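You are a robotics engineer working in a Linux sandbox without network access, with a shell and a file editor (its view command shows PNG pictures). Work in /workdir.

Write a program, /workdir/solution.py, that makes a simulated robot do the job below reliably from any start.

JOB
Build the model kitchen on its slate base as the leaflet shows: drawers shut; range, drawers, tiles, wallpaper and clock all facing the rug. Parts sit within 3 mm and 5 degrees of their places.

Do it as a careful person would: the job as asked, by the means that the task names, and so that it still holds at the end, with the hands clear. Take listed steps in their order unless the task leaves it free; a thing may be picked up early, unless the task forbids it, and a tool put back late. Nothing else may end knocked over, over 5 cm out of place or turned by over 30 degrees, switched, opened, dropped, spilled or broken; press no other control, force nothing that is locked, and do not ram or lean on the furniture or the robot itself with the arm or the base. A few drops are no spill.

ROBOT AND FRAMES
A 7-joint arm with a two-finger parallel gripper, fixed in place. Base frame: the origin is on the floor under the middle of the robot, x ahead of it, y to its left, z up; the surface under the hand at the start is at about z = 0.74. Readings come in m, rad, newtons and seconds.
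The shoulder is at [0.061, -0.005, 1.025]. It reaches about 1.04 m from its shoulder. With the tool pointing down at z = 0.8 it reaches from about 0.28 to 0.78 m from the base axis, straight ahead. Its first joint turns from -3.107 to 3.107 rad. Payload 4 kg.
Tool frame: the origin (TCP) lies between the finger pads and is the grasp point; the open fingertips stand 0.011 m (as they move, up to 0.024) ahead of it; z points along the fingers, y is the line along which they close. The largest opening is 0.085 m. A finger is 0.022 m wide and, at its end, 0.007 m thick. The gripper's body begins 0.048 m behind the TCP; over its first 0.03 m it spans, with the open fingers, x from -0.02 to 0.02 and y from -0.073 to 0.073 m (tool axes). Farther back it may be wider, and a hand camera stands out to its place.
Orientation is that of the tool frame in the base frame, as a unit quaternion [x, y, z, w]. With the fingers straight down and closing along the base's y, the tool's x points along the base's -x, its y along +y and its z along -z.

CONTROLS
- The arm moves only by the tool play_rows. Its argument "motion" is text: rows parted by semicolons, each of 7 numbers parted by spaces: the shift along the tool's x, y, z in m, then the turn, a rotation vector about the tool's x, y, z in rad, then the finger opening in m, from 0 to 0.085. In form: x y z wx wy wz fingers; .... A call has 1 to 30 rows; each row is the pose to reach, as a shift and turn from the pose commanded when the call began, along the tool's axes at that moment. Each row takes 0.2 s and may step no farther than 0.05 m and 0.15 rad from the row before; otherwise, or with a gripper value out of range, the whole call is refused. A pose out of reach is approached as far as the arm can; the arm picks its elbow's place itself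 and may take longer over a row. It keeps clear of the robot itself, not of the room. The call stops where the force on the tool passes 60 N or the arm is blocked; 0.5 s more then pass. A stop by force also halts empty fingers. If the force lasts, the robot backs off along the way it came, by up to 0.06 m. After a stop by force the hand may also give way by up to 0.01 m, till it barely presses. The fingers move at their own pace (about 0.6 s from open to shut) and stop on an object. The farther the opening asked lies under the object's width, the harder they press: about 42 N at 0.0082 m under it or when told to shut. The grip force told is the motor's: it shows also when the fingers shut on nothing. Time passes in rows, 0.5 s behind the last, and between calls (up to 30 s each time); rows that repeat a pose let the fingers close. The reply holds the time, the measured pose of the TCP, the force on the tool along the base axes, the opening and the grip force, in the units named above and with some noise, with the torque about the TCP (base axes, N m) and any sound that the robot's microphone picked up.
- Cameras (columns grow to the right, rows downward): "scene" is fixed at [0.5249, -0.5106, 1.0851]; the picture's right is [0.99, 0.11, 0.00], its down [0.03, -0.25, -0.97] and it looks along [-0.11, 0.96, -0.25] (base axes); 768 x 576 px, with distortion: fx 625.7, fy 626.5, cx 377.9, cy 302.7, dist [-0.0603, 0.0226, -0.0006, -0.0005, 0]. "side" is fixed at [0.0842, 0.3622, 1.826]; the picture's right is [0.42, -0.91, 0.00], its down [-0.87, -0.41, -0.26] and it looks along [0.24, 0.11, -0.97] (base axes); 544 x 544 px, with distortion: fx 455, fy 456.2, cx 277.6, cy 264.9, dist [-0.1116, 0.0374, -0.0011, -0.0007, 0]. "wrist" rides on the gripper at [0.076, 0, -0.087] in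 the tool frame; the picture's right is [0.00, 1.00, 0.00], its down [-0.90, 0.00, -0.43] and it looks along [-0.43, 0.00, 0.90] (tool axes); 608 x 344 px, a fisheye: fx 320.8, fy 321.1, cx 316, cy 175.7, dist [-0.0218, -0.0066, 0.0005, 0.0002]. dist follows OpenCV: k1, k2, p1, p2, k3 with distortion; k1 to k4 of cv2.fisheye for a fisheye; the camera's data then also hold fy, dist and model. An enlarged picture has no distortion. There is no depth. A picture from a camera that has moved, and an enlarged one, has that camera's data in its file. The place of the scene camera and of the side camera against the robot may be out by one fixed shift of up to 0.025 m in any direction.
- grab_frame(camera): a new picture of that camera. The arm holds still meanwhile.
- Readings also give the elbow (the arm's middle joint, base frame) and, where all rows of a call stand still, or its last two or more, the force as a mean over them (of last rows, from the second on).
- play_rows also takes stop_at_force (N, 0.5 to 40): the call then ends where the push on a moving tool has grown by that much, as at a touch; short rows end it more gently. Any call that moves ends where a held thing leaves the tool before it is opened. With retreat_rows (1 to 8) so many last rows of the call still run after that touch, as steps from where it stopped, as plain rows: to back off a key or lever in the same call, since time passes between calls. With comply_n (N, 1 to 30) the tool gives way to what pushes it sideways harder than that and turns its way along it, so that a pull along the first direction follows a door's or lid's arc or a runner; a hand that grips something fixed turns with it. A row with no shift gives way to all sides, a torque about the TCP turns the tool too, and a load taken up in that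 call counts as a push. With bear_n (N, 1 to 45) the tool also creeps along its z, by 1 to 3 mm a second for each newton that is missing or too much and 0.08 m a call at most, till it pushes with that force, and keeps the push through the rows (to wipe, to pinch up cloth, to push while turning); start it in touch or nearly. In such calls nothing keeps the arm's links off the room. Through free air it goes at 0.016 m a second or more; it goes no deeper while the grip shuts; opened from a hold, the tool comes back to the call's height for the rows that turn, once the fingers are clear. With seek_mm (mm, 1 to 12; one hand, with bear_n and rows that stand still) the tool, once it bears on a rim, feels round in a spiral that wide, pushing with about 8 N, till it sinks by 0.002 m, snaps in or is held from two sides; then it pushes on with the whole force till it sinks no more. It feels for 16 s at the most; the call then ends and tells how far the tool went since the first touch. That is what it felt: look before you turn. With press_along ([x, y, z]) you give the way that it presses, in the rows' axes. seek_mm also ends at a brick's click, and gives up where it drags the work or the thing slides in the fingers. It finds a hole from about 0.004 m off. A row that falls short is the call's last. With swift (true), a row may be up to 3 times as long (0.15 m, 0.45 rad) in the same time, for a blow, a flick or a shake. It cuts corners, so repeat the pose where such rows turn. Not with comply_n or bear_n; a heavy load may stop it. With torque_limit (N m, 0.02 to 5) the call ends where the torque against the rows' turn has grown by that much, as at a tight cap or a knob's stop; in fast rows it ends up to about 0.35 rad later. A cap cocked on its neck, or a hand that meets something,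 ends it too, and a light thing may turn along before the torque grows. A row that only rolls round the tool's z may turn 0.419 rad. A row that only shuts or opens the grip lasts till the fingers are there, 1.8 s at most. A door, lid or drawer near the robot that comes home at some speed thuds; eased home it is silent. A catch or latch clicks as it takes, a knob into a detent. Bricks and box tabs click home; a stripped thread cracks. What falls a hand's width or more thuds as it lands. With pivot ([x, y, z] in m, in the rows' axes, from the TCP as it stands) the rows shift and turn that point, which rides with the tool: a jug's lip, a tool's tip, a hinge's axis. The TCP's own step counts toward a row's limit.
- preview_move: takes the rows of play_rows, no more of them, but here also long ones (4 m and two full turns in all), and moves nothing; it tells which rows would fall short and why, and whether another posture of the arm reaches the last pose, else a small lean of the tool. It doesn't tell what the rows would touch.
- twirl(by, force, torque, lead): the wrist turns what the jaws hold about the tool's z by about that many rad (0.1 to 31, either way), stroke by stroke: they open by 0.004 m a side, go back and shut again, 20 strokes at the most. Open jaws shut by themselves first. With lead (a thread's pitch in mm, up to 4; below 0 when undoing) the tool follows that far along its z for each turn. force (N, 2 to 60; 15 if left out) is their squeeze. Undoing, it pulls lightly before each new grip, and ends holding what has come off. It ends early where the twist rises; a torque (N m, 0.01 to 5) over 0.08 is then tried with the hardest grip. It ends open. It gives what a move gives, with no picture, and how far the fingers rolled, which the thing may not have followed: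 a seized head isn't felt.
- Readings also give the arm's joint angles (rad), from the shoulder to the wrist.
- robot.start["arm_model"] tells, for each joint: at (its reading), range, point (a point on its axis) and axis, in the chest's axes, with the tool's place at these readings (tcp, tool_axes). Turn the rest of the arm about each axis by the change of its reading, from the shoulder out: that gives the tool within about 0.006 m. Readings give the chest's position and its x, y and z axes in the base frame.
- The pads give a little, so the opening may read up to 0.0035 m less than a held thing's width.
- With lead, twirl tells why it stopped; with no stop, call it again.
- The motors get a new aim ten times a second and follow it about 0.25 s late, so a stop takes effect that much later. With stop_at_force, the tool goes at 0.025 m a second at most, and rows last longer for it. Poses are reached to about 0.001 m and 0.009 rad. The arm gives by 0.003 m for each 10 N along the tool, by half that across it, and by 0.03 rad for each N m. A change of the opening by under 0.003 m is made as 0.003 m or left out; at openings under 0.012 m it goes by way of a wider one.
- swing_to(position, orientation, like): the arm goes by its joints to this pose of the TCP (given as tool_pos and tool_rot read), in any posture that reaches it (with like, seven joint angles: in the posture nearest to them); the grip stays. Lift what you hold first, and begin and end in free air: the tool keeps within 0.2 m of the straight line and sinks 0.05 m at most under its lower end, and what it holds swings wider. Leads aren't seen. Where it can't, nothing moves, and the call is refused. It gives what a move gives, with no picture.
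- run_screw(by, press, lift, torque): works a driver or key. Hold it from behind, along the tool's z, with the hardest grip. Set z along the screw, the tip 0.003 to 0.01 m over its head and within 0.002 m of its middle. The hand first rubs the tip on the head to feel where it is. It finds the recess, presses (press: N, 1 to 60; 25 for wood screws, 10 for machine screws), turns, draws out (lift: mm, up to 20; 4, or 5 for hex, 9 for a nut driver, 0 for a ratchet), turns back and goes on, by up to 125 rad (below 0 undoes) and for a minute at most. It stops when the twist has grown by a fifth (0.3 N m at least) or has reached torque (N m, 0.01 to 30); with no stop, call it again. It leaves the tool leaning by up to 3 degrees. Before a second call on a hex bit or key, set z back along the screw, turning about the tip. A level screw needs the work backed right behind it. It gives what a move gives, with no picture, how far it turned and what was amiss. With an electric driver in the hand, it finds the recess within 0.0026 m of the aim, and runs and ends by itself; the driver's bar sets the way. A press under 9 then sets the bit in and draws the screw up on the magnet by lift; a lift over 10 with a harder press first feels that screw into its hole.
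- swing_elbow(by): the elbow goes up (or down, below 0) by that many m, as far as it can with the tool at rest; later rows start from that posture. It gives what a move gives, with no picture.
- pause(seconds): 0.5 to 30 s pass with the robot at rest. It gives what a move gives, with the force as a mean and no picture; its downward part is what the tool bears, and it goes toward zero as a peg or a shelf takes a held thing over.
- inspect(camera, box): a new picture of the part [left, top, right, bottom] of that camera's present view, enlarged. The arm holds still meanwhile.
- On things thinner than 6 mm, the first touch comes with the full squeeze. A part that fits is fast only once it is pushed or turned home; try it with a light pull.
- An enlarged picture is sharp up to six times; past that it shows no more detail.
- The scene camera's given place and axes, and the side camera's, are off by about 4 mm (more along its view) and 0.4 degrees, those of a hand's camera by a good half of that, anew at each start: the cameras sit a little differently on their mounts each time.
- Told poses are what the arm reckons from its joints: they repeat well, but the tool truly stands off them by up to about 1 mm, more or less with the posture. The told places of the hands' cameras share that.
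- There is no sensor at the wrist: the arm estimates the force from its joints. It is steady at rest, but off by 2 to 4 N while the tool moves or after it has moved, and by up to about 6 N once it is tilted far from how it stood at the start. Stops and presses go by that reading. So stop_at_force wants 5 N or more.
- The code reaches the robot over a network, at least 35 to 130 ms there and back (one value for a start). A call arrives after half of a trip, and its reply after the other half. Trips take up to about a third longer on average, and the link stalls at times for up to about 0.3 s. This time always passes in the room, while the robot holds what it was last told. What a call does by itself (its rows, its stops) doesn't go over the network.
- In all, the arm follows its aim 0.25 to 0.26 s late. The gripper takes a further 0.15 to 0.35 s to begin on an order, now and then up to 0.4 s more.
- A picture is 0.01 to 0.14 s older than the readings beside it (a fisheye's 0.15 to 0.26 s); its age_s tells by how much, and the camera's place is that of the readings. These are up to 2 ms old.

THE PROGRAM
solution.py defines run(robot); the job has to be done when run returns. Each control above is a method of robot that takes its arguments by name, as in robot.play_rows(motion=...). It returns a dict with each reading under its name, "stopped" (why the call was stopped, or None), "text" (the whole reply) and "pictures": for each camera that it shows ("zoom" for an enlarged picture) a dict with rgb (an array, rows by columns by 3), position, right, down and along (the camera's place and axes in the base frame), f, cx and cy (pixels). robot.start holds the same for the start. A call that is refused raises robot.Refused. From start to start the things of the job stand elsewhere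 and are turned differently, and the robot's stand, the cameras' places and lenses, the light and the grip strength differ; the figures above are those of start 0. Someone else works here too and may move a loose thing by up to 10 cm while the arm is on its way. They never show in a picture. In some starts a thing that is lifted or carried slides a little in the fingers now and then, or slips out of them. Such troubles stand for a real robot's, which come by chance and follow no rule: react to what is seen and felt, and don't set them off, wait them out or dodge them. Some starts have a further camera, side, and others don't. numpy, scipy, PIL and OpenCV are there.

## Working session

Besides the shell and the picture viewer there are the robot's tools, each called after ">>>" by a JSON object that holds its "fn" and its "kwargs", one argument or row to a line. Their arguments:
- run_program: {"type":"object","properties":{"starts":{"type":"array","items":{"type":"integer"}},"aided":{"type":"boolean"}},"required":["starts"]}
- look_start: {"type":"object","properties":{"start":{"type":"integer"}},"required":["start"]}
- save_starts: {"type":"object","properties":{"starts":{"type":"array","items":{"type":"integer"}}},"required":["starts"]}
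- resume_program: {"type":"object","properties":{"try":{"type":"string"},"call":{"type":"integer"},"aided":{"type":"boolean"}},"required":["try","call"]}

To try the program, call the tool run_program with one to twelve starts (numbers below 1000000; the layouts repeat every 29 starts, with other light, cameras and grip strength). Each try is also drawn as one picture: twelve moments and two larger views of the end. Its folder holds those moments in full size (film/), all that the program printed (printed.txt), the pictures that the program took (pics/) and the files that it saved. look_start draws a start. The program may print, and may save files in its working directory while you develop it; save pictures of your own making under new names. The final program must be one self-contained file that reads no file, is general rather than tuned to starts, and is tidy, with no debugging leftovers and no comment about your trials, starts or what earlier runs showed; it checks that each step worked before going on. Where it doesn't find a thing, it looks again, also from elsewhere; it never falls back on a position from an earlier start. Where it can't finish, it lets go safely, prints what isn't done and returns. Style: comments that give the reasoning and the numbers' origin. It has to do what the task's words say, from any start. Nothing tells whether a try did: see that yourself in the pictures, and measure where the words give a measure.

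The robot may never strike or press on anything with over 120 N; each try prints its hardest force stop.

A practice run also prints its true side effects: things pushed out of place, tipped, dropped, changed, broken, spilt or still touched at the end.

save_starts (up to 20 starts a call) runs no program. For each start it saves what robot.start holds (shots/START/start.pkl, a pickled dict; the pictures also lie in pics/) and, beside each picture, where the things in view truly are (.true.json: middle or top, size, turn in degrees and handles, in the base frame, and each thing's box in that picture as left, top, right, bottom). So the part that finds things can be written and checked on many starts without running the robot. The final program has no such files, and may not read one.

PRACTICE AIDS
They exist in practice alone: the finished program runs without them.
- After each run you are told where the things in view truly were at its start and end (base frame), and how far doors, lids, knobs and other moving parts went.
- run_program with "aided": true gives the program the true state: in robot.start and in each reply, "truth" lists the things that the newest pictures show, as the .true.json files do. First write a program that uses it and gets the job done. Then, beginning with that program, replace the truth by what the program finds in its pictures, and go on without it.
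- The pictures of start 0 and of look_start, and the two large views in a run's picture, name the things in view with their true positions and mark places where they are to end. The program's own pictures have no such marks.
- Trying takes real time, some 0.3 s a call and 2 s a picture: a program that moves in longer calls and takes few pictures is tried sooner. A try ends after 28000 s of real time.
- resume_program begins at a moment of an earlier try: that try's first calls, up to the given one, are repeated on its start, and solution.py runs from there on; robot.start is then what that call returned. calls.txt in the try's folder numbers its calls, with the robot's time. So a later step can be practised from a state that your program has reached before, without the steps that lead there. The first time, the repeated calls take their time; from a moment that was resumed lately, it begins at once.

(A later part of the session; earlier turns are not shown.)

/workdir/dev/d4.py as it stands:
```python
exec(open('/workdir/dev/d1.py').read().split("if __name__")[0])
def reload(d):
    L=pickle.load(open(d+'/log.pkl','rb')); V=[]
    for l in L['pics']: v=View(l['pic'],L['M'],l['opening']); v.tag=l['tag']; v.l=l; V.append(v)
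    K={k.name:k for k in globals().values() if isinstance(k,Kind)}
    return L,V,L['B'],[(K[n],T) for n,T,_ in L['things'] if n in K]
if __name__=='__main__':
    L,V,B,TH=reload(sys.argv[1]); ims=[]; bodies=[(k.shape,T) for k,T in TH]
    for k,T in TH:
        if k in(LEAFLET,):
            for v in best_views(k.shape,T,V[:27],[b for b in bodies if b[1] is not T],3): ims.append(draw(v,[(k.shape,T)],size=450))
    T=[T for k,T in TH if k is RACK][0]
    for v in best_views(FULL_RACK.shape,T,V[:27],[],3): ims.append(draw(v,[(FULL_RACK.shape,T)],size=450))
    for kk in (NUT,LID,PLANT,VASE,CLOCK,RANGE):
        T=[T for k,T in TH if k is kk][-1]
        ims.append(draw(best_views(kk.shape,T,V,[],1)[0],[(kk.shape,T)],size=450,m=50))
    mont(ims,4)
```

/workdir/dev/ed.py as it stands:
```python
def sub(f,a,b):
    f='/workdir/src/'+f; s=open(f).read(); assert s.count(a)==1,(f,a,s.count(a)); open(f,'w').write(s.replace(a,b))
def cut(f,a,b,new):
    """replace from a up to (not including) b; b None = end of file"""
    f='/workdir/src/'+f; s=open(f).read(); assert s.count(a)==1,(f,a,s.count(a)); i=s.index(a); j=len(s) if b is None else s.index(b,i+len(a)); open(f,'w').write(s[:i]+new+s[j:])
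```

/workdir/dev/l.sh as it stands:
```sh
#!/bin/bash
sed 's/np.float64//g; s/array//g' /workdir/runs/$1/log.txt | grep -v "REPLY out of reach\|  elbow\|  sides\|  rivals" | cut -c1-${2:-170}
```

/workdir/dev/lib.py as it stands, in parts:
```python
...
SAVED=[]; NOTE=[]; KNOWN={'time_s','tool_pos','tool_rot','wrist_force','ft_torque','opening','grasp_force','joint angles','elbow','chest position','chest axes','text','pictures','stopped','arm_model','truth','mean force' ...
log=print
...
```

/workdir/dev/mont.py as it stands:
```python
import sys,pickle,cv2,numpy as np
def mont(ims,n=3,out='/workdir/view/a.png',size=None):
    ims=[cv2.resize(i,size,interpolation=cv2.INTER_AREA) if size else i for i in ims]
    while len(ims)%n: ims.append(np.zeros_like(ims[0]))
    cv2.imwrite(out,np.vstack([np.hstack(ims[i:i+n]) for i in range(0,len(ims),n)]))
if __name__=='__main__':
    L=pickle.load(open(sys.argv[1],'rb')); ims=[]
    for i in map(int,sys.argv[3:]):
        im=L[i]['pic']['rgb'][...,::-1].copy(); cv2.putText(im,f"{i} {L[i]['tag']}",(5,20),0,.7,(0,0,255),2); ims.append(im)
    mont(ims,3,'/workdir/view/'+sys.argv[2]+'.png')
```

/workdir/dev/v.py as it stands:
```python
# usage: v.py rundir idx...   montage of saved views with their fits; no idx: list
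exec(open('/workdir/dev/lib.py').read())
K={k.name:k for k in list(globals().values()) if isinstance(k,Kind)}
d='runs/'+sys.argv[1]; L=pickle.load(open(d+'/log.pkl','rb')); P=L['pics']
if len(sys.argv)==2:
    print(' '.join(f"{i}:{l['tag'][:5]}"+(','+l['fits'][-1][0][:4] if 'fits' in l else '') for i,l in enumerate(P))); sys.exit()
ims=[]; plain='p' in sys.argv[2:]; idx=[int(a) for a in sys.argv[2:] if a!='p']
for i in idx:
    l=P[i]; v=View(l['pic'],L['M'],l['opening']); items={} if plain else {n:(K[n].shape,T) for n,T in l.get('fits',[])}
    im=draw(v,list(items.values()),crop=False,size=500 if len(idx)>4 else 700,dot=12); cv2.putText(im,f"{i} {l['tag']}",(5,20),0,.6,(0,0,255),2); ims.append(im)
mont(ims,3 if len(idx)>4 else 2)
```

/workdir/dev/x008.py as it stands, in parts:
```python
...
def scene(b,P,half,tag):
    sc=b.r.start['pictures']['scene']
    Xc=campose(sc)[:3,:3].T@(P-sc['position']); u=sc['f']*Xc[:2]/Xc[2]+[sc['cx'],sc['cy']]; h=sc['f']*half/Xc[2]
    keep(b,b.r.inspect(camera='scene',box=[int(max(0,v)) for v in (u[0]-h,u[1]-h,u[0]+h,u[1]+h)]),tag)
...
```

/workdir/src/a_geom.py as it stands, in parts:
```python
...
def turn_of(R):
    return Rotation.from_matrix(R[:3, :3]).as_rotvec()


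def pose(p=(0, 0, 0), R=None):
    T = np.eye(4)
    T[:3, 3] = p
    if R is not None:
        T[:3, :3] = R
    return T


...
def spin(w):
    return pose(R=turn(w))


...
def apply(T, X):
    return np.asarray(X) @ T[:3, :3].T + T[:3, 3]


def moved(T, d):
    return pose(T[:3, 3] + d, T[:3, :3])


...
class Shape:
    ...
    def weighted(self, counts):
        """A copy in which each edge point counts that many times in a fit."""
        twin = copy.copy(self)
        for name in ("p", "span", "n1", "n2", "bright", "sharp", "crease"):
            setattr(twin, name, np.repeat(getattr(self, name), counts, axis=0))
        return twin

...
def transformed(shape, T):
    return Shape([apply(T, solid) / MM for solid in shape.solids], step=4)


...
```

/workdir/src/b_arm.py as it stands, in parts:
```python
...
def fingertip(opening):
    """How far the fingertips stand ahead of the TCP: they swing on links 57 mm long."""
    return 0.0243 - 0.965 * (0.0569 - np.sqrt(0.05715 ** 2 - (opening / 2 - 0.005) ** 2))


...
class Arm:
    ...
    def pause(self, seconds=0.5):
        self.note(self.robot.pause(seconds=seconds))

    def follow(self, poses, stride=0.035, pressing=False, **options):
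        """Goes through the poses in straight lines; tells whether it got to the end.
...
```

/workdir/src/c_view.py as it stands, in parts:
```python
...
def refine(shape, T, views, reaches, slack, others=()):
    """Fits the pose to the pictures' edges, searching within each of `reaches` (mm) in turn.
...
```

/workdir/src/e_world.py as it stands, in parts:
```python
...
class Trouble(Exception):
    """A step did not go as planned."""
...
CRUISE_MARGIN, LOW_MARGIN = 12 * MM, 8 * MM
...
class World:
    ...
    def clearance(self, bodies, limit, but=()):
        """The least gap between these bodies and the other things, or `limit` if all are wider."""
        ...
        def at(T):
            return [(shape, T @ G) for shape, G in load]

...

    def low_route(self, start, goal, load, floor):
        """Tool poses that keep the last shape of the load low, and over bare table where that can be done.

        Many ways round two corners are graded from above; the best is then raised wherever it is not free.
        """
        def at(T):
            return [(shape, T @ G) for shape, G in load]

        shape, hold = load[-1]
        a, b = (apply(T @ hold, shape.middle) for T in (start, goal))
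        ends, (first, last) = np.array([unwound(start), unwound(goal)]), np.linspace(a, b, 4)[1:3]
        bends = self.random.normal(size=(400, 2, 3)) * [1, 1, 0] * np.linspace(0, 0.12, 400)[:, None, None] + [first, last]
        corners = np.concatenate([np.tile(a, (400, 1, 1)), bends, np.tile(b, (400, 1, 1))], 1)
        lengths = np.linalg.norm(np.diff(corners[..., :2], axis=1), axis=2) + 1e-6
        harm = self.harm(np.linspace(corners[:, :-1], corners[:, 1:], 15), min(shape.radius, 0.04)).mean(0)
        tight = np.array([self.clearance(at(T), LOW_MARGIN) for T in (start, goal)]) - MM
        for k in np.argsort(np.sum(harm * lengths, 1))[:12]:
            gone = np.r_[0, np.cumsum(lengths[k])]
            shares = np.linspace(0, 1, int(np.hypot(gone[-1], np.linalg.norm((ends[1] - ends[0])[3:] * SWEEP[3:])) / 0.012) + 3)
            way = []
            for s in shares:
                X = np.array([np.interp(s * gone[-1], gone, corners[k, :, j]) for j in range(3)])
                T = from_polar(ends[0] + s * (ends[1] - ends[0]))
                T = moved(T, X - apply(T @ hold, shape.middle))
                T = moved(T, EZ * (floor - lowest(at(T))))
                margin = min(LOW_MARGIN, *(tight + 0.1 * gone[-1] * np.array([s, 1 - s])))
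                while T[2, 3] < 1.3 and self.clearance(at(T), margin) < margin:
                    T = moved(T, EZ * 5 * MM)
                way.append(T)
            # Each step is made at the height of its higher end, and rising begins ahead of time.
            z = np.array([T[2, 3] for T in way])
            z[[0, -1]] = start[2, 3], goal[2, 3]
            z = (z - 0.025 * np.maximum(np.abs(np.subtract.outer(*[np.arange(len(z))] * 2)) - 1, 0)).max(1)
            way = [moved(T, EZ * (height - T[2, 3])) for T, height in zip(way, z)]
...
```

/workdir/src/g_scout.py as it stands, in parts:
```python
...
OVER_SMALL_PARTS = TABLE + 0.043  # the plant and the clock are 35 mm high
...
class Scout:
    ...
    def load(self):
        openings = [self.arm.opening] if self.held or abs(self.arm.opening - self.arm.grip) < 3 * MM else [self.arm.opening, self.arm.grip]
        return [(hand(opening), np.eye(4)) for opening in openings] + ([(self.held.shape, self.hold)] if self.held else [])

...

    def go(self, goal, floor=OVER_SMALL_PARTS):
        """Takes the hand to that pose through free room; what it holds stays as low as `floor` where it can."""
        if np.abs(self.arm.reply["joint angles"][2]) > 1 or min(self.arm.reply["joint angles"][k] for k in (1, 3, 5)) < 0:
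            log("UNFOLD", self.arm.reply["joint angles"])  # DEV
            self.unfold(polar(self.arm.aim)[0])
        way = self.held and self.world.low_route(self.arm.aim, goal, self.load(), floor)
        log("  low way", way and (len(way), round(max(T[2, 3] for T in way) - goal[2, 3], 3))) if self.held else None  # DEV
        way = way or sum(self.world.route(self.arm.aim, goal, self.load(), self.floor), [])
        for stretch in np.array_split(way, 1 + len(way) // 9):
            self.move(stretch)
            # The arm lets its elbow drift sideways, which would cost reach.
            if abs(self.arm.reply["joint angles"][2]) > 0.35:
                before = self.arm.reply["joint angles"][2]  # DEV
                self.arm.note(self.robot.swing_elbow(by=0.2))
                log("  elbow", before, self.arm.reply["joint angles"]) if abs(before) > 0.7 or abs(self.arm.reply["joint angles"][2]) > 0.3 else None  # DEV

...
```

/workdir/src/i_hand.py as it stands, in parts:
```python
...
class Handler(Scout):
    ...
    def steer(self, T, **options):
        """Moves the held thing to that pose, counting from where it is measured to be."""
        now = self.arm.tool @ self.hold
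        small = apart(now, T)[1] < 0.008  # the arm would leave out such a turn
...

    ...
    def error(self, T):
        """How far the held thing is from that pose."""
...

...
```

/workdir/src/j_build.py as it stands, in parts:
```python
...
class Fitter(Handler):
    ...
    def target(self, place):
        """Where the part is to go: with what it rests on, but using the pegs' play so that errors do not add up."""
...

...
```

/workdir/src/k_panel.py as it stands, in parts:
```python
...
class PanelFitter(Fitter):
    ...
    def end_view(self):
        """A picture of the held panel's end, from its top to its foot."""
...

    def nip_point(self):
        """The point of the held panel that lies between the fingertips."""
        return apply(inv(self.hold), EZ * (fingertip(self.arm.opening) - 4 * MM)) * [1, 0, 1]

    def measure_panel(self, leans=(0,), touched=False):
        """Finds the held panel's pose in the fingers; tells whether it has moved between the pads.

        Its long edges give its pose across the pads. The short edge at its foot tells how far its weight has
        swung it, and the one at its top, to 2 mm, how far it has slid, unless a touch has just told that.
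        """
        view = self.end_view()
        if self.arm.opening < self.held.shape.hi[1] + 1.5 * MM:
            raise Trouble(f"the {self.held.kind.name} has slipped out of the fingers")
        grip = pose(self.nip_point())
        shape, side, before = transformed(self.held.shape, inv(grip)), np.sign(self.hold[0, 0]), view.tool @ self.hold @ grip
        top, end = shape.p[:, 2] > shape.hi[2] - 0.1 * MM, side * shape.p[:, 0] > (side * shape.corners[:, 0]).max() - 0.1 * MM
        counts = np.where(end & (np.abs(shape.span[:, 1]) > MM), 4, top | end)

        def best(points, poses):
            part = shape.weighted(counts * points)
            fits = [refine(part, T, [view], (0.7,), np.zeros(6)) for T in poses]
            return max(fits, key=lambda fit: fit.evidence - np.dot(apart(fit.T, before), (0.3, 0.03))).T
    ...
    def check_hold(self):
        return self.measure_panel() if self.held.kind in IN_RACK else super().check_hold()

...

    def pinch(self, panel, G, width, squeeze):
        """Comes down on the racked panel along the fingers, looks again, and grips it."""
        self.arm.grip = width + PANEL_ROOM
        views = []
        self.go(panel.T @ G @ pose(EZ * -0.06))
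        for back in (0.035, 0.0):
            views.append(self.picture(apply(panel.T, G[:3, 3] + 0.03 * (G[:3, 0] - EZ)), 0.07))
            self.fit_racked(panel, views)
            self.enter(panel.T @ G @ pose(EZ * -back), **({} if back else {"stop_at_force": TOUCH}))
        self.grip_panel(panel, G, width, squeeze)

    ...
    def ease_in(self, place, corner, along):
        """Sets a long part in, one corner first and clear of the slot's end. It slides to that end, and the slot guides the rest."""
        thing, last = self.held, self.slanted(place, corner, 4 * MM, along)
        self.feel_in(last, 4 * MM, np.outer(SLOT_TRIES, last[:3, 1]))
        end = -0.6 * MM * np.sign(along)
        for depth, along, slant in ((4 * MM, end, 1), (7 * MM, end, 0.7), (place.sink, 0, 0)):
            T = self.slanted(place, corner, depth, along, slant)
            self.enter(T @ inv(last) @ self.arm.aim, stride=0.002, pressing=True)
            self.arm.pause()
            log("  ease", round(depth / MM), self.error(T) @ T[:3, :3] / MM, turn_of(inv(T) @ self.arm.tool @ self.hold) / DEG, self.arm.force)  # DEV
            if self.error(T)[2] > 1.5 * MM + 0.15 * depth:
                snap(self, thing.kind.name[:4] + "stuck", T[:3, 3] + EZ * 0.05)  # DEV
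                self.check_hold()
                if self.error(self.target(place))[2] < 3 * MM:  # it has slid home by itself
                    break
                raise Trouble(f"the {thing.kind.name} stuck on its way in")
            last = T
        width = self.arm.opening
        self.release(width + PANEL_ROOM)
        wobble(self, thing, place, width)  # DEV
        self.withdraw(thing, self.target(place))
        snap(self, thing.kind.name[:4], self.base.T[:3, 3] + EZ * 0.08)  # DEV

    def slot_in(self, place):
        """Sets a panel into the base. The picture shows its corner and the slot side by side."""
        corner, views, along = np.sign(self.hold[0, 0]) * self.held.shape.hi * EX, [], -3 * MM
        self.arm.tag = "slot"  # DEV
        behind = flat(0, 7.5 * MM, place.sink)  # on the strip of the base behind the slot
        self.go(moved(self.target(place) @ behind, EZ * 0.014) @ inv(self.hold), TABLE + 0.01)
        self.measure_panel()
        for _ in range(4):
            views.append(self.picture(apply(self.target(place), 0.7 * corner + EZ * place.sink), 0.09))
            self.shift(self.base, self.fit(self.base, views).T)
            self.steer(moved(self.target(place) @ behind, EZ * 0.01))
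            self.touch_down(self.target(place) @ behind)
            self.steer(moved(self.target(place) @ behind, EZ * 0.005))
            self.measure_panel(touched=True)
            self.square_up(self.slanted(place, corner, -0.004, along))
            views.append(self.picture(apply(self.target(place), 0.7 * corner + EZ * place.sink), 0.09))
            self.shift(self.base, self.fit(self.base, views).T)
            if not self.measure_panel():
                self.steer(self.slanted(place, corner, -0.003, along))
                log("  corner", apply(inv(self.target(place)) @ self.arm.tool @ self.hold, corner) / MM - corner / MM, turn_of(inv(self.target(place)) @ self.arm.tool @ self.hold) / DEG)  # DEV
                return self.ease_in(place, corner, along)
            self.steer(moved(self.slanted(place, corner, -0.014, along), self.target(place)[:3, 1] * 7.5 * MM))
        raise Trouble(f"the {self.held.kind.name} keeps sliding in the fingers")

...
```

View /workdir/view/a.png

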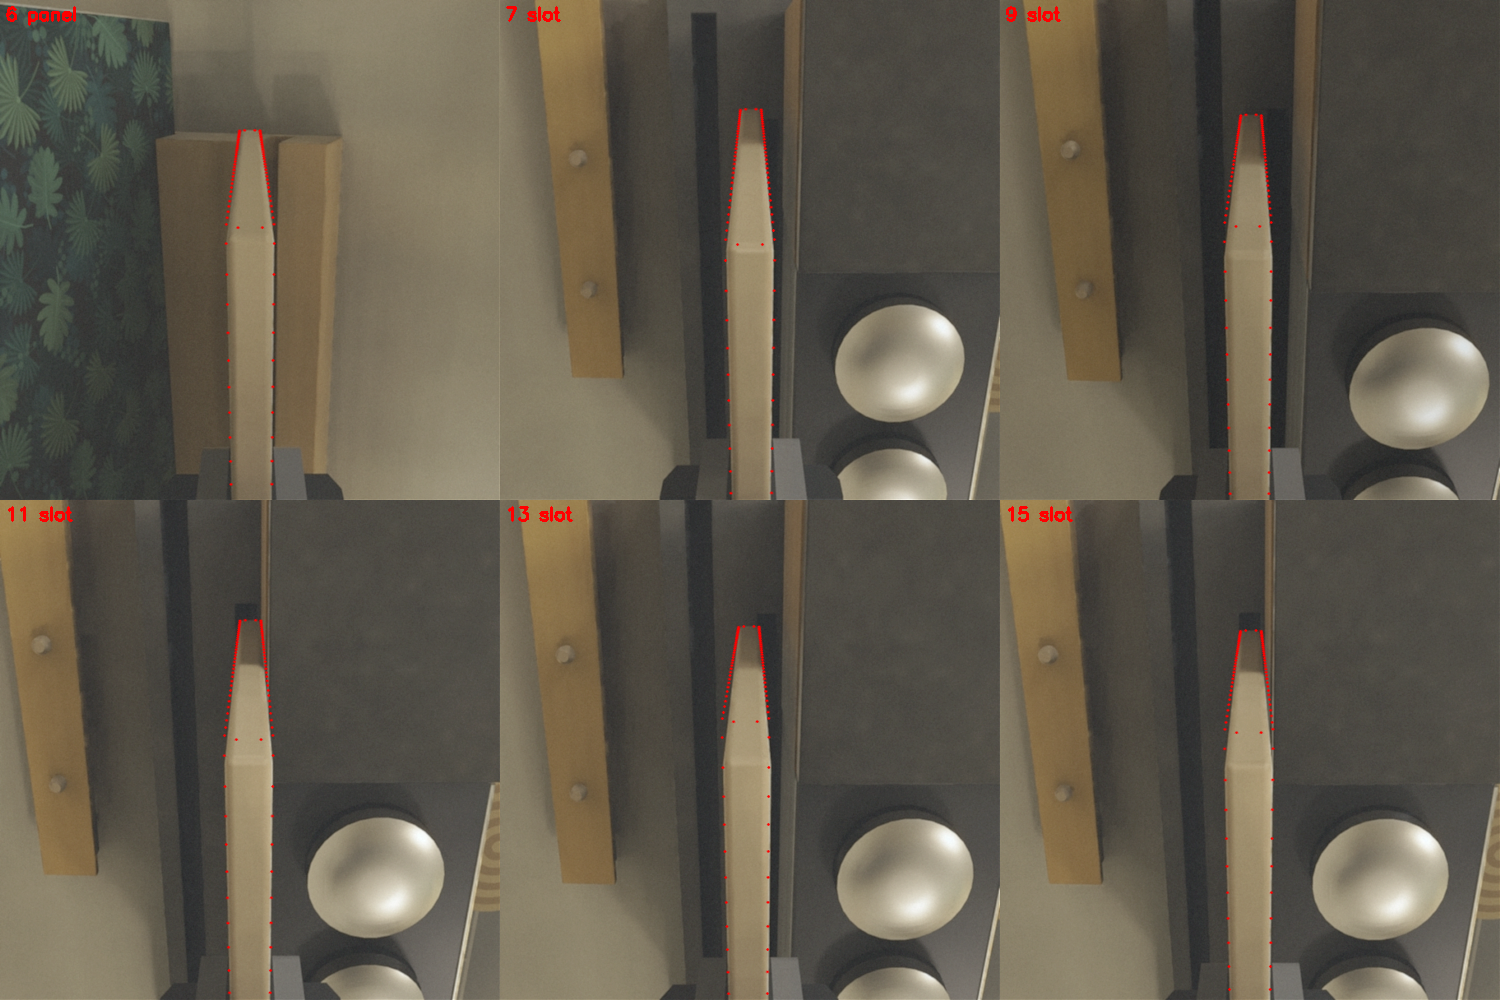

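```bash
cd /workdir; ls -d runs/*/cp_stock.pkl | tr '\n' ' '; echo; cat dev/p1.py | head -12; python3 - <<'EOF'
import cv2,sys,glob
sys.path.insert(0,'/workdir/dev')
from mont import mont
ims=[]
for s in range(29):
    a=cv2.imread(glob.glob(f'shots/{s}/pics/*scene.png')[0]); a=cv2.resize(a,(320,240),interpolation=cv2.INTER_AREA); cv2.putText(a,str(s),(5,20),0,.7,(0,0,255),2); ims.append(a)
mont(ims,6)
EOF
```

```text
runs/020_start12/cp_stock.pkl runs/021_start16/cp_stock.pkl runs/022_start1/cp_stock.pkl runs/022_start2/cp_stock.pkl runs/022_start3/cp_stock.pkl runs/022_start4/cp_stock.pkl runs/022_start6/cp_stock.pkl runs/022_start8/cp_stock.pkl runs/023_start0/cp_stock.pkl runs/023_start2/cp_stock.pkl runs/023_start3/cp_stock.pkl runs/023_start6/cp_stock.pkl 
exec(open('/workdir/dev/d4.py').read().split("\nif __name__")[0])
L,V,B0,TH=reload('runs/018_start12'); th0=truth(12)
SEATS={CARCASS:flat(-.097,.0153,0),DRAWER:flat(.097,.0153-.004-.015,.0097),WORKTOP:flat(.097,.013,.0686),RANGE:flat(0,.0132,0),SCONES:flat(-.042,.0134,.0708),LID:flat(.0452,.0134,.0708)}
for s in map(int,sys.argv[1:]):
    th=truth(s); W=World()
    tile=[t for t in th if 'tile' in t['name']][0]
    BB={0:(395.6,439,-45),5:(396.2,369.2,-45),12:(397.6,368,-45),16:(361.5,473.3,-45),10:(492,29,-90),11:(433,404,-45),13:(362,405,-45),23:(466,224,-45),7:(291,402,-45)}[s]
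    B=flat(BB[0]*MM,BB[1]*MM,TABLE+BASE_HEIGHT,BB[2]*DEG); W.add(BASE,B); W.add(LEAFLET,B@flat(.11,.2,-BASE_HEIGHT))
    W.fences['back']=-B[:3,1],apply(B,(0,.395,0))
    R=flat(*tile['centre'][:2],TABLE,tile['yaw']*DEG)
    for k,T in {RACK:np.eye(4),**IN_RACK}.items(): W.add(k,R@T)
    for t in th:
```

View /workdir/view/a.png

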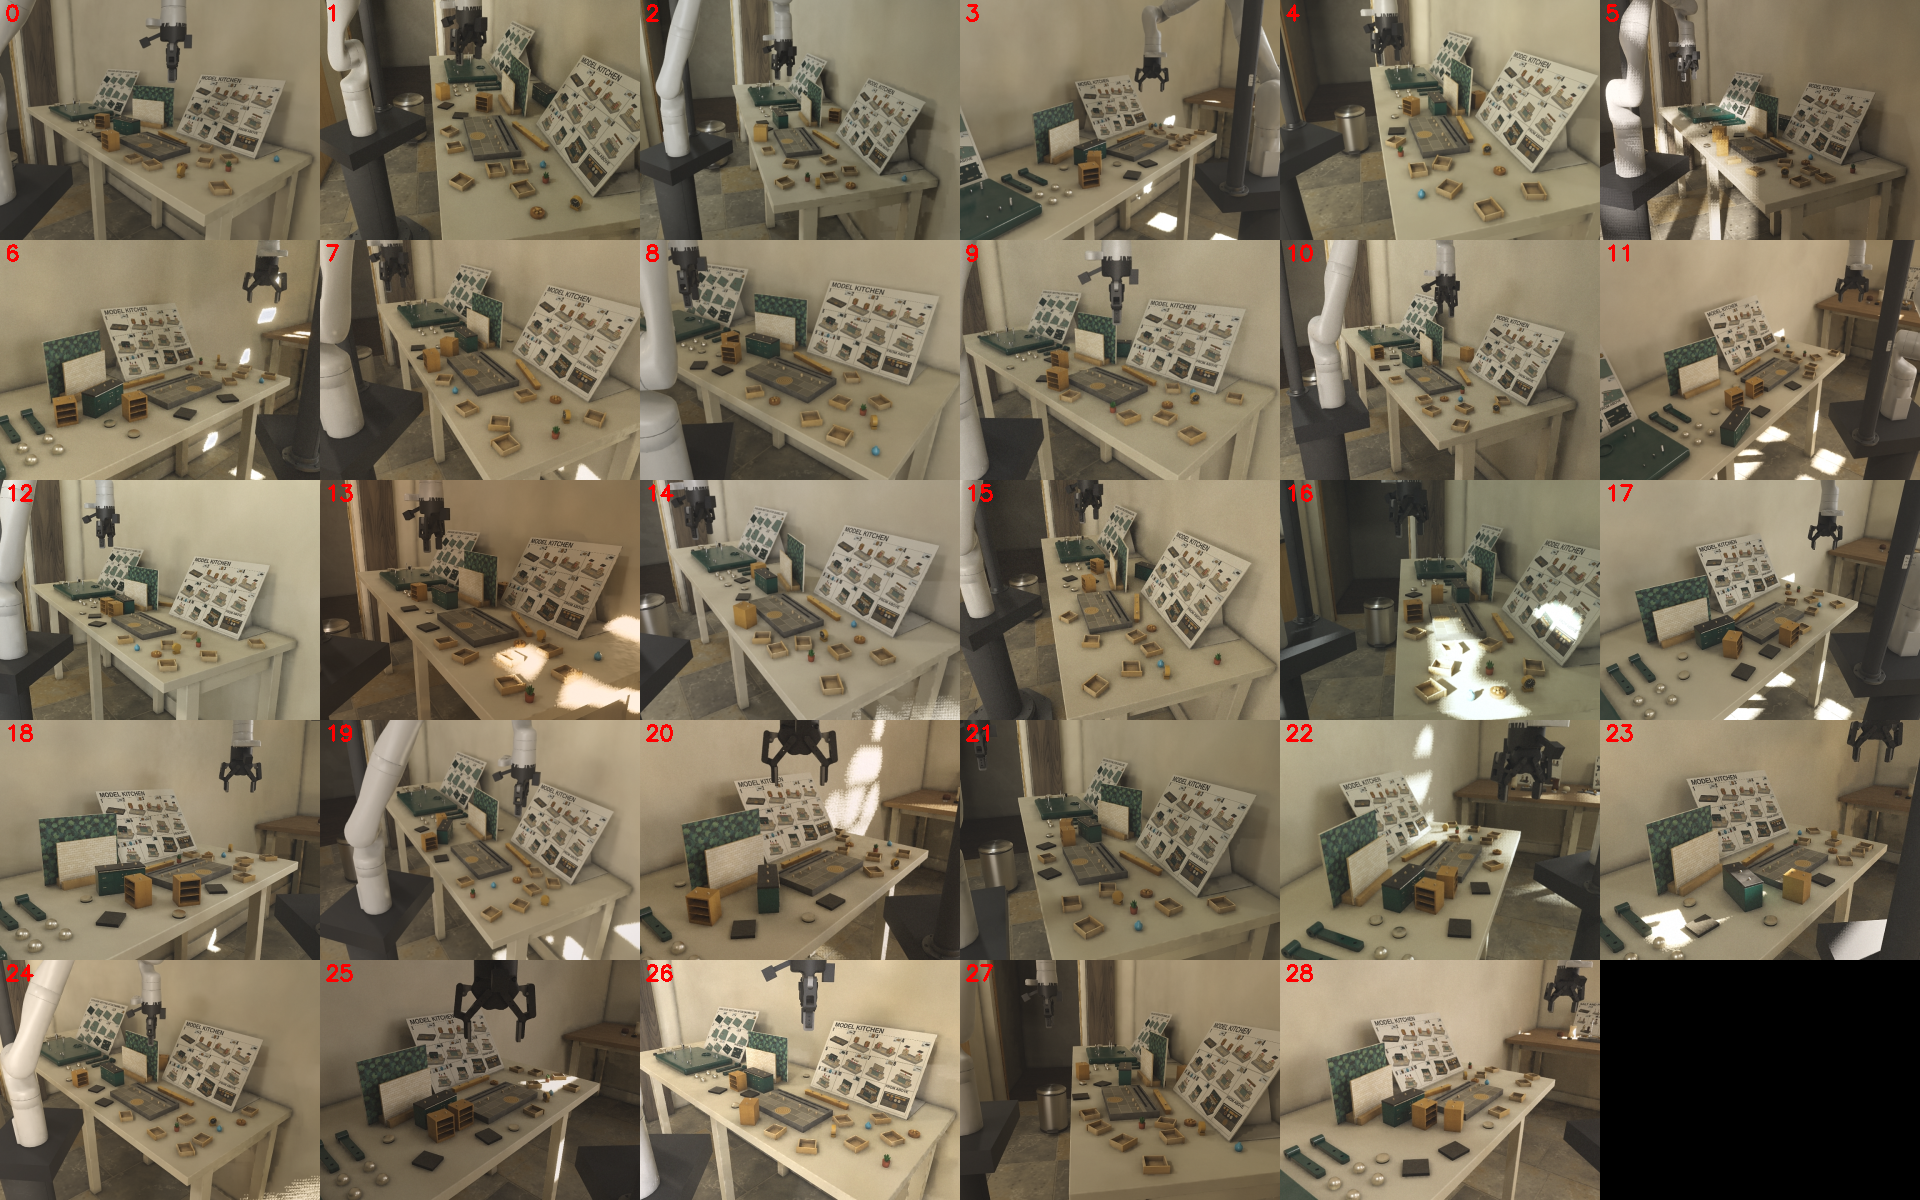

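```bash
cd /workdir; cat > /tmp/e.py <<'EOF'
exec(open('/workdir/dev/ed.py').read())
cut('k_panel.py','    def nip_point(self):','    def pinch(self','''    def grip_point(self):
        """The point of the held panel in the middle of what the pads cover."""
        tip = apply(inv(self.hold), EZ * fingertip(self.arm.opening))
        return np.array([tip[0], 0, (tip[2] + self.held.shape.hi[2]) / 2])

    def measure_panel(self, leans=(0,)):
        """Finds the held panel's pose in the fingers; tells whether it has moved between the pads.

        Edge-on, only its top and its near end show. Their long edges give its pose across the pads, and the
        short one at its foot tells how far its weight has swung it. How far it has slid takes a touch to tell.
        """
        view = self.end_view()
        if self.arm.opening < self.held.shape.hi[1] + 1.5 * MM:
            raise Trouble(f"the {self.held.kind.name} has slipped out of the fingers")
        grip = pose(self.grip_point())
        shape, side, before = transformed(self.held.shape, inv(grip)), np.sign(self.hold[0, 0]), view.tool @ self.hold @ grip
        top, end = shape.p[:, 2] > shape.hi[2] - 0.1 * MM, side * shape.p[:, 0] > (side * shape.corners[:, 0]).max() - 0.1 * MM
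        foot = shape.weighted(np.where(end & (shape.p[:, 2] < shape.lo[2] + 0.1 * MM), 4, end & ~top))
        across = np.array([0, (0.3 + 0.7 * (len(leans) > 1)) * MM, 0, 0.02, 0, 0.005])
        shape = shape.weighted(1 * (top != end))
        T = max((refine(shape, before @ spin(EX * lean * DEG), [view], (2.5, 1.2, 0.7), across) for lean in leans), key=lambda fit: fit.evidence).T
        twists = np.arange(-5, 13, 0.2)
        fits = [refine(foot, T @ spin(EY * -side * twist * DEG), [view], (0.7,), np.zeros(6)) for twist in twists]
        T = fits[np.argmax([fit.evidence / MM - 0.5 * abs(twist) for fit, twist in zip(fits, twists)])].T
        fit = refine(shape, refine(foot, T, [view], (0.7, 0.5), (0, 0, 0, 0, 0.003, 0)).T, [view], (0.7, 0.5, 0.5), across)
        D = inv(before) @ fit.T
        log(f"  panel#{len(SAVED) - 1} {fit.share:.2f} {fit.length / MM:.0f}", D[:3, 3] / MM, turn_of(D) / DEG, round(self.arm.opening / MM, 1))  # DEV
        SAVED[-1].setdefault("fits", []).append((self.held.kind.name, fit.T @ inv(grip)))  # DEV
        if fit.share < SEEN:
            raise Trouble(f"the {self.held.kind.name} does not show in the fingers")
        self.hold = inv(view.tool) @ fit.T @ inv(grip)
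        return abs(turn_of(D)[1]) > 0.8 * DEG

    def touch_down(self, T):
        """Presses the held panel onto what it stands on at that pose, which tells how deep in the fingers it is."""
        for _ in range(4):
            self.way_back.append(self.arm.aim)
            stopped = not self.arm.follow([moved(self.arm.aim, -self.error(T) - EZ * 3.5 * MM)], 0.004, True, stop_at_force=1.5 * TOUCH)
            self.arm.pause()
            above = self.error(T)[2]
            log("  touched", self.error(T) / MM, self.arm.force)  # DEV
            self.hold = self.hold @ pose(EZ * -above)
            if stopped or above > -2.5 * MM:
                return
        raise Trouble(f"the {self.held.kind.name} finds no footing")

''')
sub('k_panel.py','self.nip_point()','self.grip_point()')
sub('k_panel.py','self.measure_panel(touched=True)','self.measure_panel()')
sub('k_panel.py','''                self.check_hold()
                if self.error(self.target(place))[2] < 3 * MM:  # it has slid home by itself
                    break
''','')
sub('k_panel.py','''@ inv(self.hold), TABLE + 0.01)''','''@ inv(self.hold), TABLE + 0.008, 0.014)''')
sub('k_panel.py','''            self.steer(moved(self.target(place) @ behind, EZ * 0.01))
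''','''            self.steer(moved(self.target(place) @ behind, EZ * 0.012))
''')
sub('g_scout.py','def go(self, goal, floor=OVER_SMALL_PARTS):','def go(self, goal, floor=OVER_SMALL_PARTS, margin=LOW_MARGIN):')
sub('g_scout.py','self.load(), floor)\n        log','self.load(), floor, margin)\n        log')
sub('e_world.py','def low_route(self, start, goal, load, floor):','def low_route(self, start, goal, load, floor, wanted):')
sub('e_world.py','self.clearance(at(T), LOW_MARGIN) for T','self.clearance(at(T), wanted) for T')
sub('e_world.py','margin = min(LOW_MARGIN, *(tight','margin = min(wanted, *(tight')
EOF
python3 /tmp/e.py; python3 -c "exec(open('dev/lib.py').read())"
```

```text
(no output)
```

>>> {"fn": "resume_program", "kwargs": {
  "try": "023_start3",
  "call": 1086
}}

```text
start 3: the program ran to its end; ended at 1659 s after 301 calls; force stops 0; side effects: km plant is still touched; picture: runs/037_start3/film.png
truly, at the start (base frame, m): model range middle [0.244, 0.611, 0.778], turned -45.0 degrees; model hotplate lid middle [0.191, 0.514, 0.746], turned -107.0 degrees; model hotplate lid middle [0.177, 0.712, 0.746], turned 141.0 degrees; model scone board middle [0.68, 0.162, 0.749], turned 16.0 degrees; model unit carcass middle [0.036, 0.625, 0.776], turned -74.0 degrees; model worktop middle [0.086, 0.473, 0.744], turned -25.0 degrees; model drawer middle [0.41, 0.183, 0.749], turned 11.0 degrees; model drawer middle [0.495, 0.206, 0.749], turned -40.0 degrees; model drawer middle [0.337, 0.234, 0.749], turned 124.0 degrees; model unit carcass middle [0.141, 0.601, 0.776], turned 173.0 degrees; model worktop middle [0.182, 0.398, 0.744], turned -64.0 degrees; model drawer middle [0.478, 0.127, 0.749], turned -53.0 degrees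; model drawer middle [0.548, 0.043, 0.749], turned -128.0 degrees; model drawer middle [0.576, 0.248, 0.749], turned -169.0 degrees; model tile panel middle [0.302, 0.709, 0.81], turned -35.0 degrees; model wallpaper wall middle [0.328, 0.746, 0.843], turned -35.0 degrees
truly, at the end (base frame, m): model range middle [0.371, 0.412, 0.8], turned -45.0 degrees; model hotplate lid middle [0.375, 0.408, 0.84], turned -107.0 degrees; model hotplate lid middle [0.403, 0.381, 0.84], turned 51.0 degrees; model scone board middle [0.341, 0.443, 0.843], turned 121.0 degrees; model unit carcass middle [0.304, 0.483, 0.798], turned -45.0 degrees; model worktop middle [0.302, 0.481, 0.835], turned -45.0 degrees; model drawer middle [0.438, 0.342, 0.78], turned -45.0 degrees; model drawer middle [0.3, 0.479, 0.819], turned -45.0 degrees; model drawer middle [0.436, 0.342, 0.819], turned -45.0 degrees; model unit carcass middle [0.44, 0.345, 0.798], turned -45.0 degrees; model worktop middle [0.439, 0.344, 0.835], turned -45.0 degrees; model drawer middle [0.437, 0.342, 0.799], turned -45.0 degrees; model drawer middle [0.3, 0.48, 0.78], turned -45.0 degrees; model drawer middle [0.301, 0.48, 0.799], turned -45.0 degrees; model tile panel middle [0.391, 0.435, 0.81], turned -45.0 degrees; model wallpaper wall middle [0.328, 0.741, 0.843], turned -35.0 degrees
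```

```bash
cd /workdir; dev/l.sh 037_start3 | cut -c1-150 | grep -v "^  File\|^    " | tail -n +9
```

```text
[1351]   fit#3 tile panel 0.85 523 [-0.3  -0.15 -0.01] -0.1 lean -0.03
[1354]   gripped 6.3 6.945905176512967 36.1 [1.26 2.94 1.63]
[1357]   panel#4 0.82 122 [ 0.   -0.12 -0.  ] [ 2.14 -0.57  0.06] 6.3
[1357]   notch [ 0.78  2.61 -0.82] [ 1.81 -0.43  0.11] [ 1.9   2.69 -1.05]
[1361]   panel#5 0.94 60 [ 0.    0.05 -0.  ] [ 0.84 -0.53 -0.09] 6.0
[1361]   notch [0.35 0.8  0.55] [ 0.88 -0.51 -0.17] [2.34 3.68 1.52]
[1363]   touched [ 1.12 -0.01  0.13] [0.51 1.94 4.82]
[1367]   gripped 6.0 6.0 35.5 [1.5  4.13 1.5 ]
[1370]   panel#6 0.95 114 [ 0.   -0.02  0.  ] [-0.09 -0.79  0.09] 6.0
[1370]   low way (29, (0.004))
[1381]   panel#7 0.96 114 [ 0. -0.  0.] [ 0.05  0.01 -0.04] 6.0
[1382]   fit#8 base 0.79 1234 [-0.12  0.12 -0.  ] 0.0 
[1386]   touched [0.15 0.56 0.44] [-0.42  2.16  6.61]
[1387]   panel#9 0.94 114 [ 0.  0. -0.] [-0.07 -0.09 -0.03] 6.0
[1391]   fit#10 base 0.82 2391 [-0.02  0.04 -0.  ] 0.0 
[1393]   panel#11 0.94 114 [-0.    0.01 -0.  ] [ 0.08 -0.01  0.02] 6.0
[1394]   corner [-2.96 -0.05 19.3 ] [ 0.07  1.9  -0.02]
[1396]   feel [0. 0. 0.] [ 0.37  0.27 -1.14] [3.11 1.65 1.08]
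[1398]   ease 4 [ 0.06 -0.06 -1.12] [ 0.17  0.13 -0.02] [ 2.48  2.95 -0.95]
[1400]   ease 7 [ 0.13  0.16 -0.44] [-0.01  0.22 -0.02] [ 0.96  1.5  -0.29]
[1403]   ease 16 [ 0.87 -0.06 -0.32] [ 0.03 -0.11  0.02] [1.62 6.35 1.25]
[1405] WOBBLE first ((0.01), (0.81)) hand -0.4922699394971364
[1415] WOBBLE 0 held ((-0.51), (0.94)) free ((3.37), (0.92)) later ((3.36), (0.9))
[1426] WOBBLE 1.2 held ((0.85), (0.96)) free ((0.19), (0.92)) later ((0.19), (0.91))
[1437] WOBBLE -1.2 held ((-1.41), (0.95)) free ((0.22), (0.89)) later ((0.18), (0.87))
[1448] WOBBLE 2.2 held ((0.75), (0.94)) free ((3.94), (0.9)) later ((3.93), (0.9))
[1459] WOBBLE -2.2 held ((-2.03), (0.93)) free ((-0.04), (0.89)) later ((-0.92), (0.87))
[1469] WOBBLE 0 held ((-0.5), (0.93)) free ((3.44), (0.92)) later ((3.45), (0.9))
[1474]   fit#32 tile panel 0.70 605 [ 0.49 -0.25  0.  ] 0.0 lean 0.03
[1474] BUILT 14 tile panel [0.52 0.17 0.  ] 0.0
[1474] CHECKPOINT 14 1228
[1474] === 15 mantel
[1488]   fit#34 mantel 0.64 1716 [ 0.01 -0.53  0.  ] -0.0 
[1488]   fit#34 mantel 0.59 1715 [-0.01 -0.5   0.  ] -0.0 
[1488] plan mantel 0.63 [80.    0.   26.34] [ 0.  0. -1.] 0.0398 0.0318
[1494]   fit#35 mantel 0.93 428 [0.5 0.1 0. ] -0.0 
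[1494]   fit#35 mantel 0.93 428 [0.5 0.1 0. ] -0.0 
[1496]   fit#36 mantel 0.90 268 [-0.03 -0.2  -0.  ] 0.1 
[1496]   fit#36 mantel 0.92 695 [ 0.02 -0.07  0.  ] -0.0 
[1499]   fit#37 mantel 0.89 211 [-0.02 -0.11 -0.  ] 0.1 
[1499]   fit#37 mantel 0.91 906 [ 0.01 -0.02 -0.  ] -0.0 
[1501]   gripped 19.5 19.8 27.1 [3.07 2.28 1.8 ]
[1501]   fit#38 mantel 0.87 171 [-0.32 -0.44  0.  ] -0.3 
[1503]   low way (24, (0.0))
[1511]   held#39 0.42
[1511] SLID 0.67 [-0.32  0.23 -0.28] [ 0.04  4.23 -0.02]
[1512]   fit#40 tile panel 0.87 129 [-0.15  0.33  0.  ] -0.1 lean 0.02
[1514]   held#41 0.66
[1516]   fit#42 tile panel 0.84 263 [ 0.05 -0.04  0.  ] -0.0 lean 0.05
[1519]   held#43 0.63
[1522]   feel [0. 0. 0.] [-0.31  0.9   4.72] [0.31 1.87 8.7 ]
[1525]   feel [0.28 0.28 0.  ] [-0.38  1.39  4.72] [1.44 1.44 9.02]
[1528]   feel [-0.28 -0.28 -0.  ] [-0.47 -1.09 -0.71] [2.81 0.68 1.28]
[1530]   ease 4 [-0.22 -0.65 -0.85] [ 0.03 -0.14  0.16] [3.76 0.07 0.66]
[1532]   ease 7 [ 0.19 -0.58  0.11] [0.16 0.08 0.05] [ 2.15 -1.26  1.51]
[1533]   ease 8 [-0.39 -0.58  1.  ] [ 0.01 -0.08  0.06] [1.04 1.52 3.83]
[1536] WOBBLE first ((0.21), (0.71)) hand -0.24658874235417017
[1546] WOBBLE 0 held ((-0.47), (0.66)) free ((-0.24), (0.81)) later ((-0.26), (0.79))
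[1557] WOBBLE 1.2 held ((0.37), (0.67)) free ((0.49), (0.78)) later ((0.47), (0.78))
[1567] WOBBLE -1.2 held ((-1.66), (0.7)) free ((0.1), (0.77)) later ((0.13), (0.79))
[1577] WOBBLE 2.2 held ((1.84), (0.7)) free ((0.84), (0.82)) later ((0.87), (0.83))
[1588] WOBBLE -2.2 held ((-2.42), (0.64)) free ((0.12), (0.76)) later ((0.15), (0.76))
[1598] WOBBLE 0 held ((-0.23), (0.69)) free ((-0.13), (0.8)) later ((-0.18), (0.81))
[1602]   fit#64 mantel 0.87 758 [-1.15  0.8  -0.  ] 0.2 
[1602] BUILT 15 mantel [-1.26 -0.16  0.  ] 0.1
[1602] CHECKPOINT 15 1350
[1602] === 16 plant
[1625]   fit#66 plant 0.88 132 [0.07 0.01 0.  ] -0.0 
[1625]   fit#66 vase 0.69 215 [-0.13  0.29 -0.  ] -0.0 
[1625]   fit#66 clock 0.76 303 [-0.36 -0.02 -0.  ] -2.0 
[1625] plan plant 0.28 [ 0.    0.   29.37] [ 0.  0. -1.] 0.039 0.031
[1633]   fit#67 plant 0.95 61 [-0.06 -0.11 -0.  ] 0.0 
[1633]   fit#67 plant 0.95 61 [-0.06 -0.11 -0.  ] 0.0 
[1635]   fit#68 plant 0.91 66 [ 0.16  0.01 -0.  ] 0.0 
[1635]   fit#68 plant 0.92 128 [ 0.08  0.   -0.  ] -0.0 
[1638]   fit#69 plant 0.91 68 [ 0.19 -0.16 -0.  ] -0.0 
[1638]   fit#69 plant 0.89 195 [ 0.06 -0.06 -0.  ] -0.0 
[1642]   gripped 18.9 19.0 32.5 [ 2.58  1.73 -2.26]
[1642]   fit#70 plant 0.85 60 [-0.14  0.31 -0.  ] -0.0 
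[1643]   low way (43, (0.0))
[1656]   held#71 0.29
[1656] SLID 0.50 [-0.97  0.01  4.6 ] [ 0.01 -7.77 -0.01]
[1657]   fit#72 mantel 0.84 669 [-0.31  0.21 -0.  ] -0.0 
[1659]   held#73 0.42
[1659] Traceback (most recent call last):
<run_path>.Trouble: the plant does not show in the fingers
```

```bash
cd /workdir; python3 dev/v.py 037_start3 66 69 70 71 73 72
```

```text
(no output)
```

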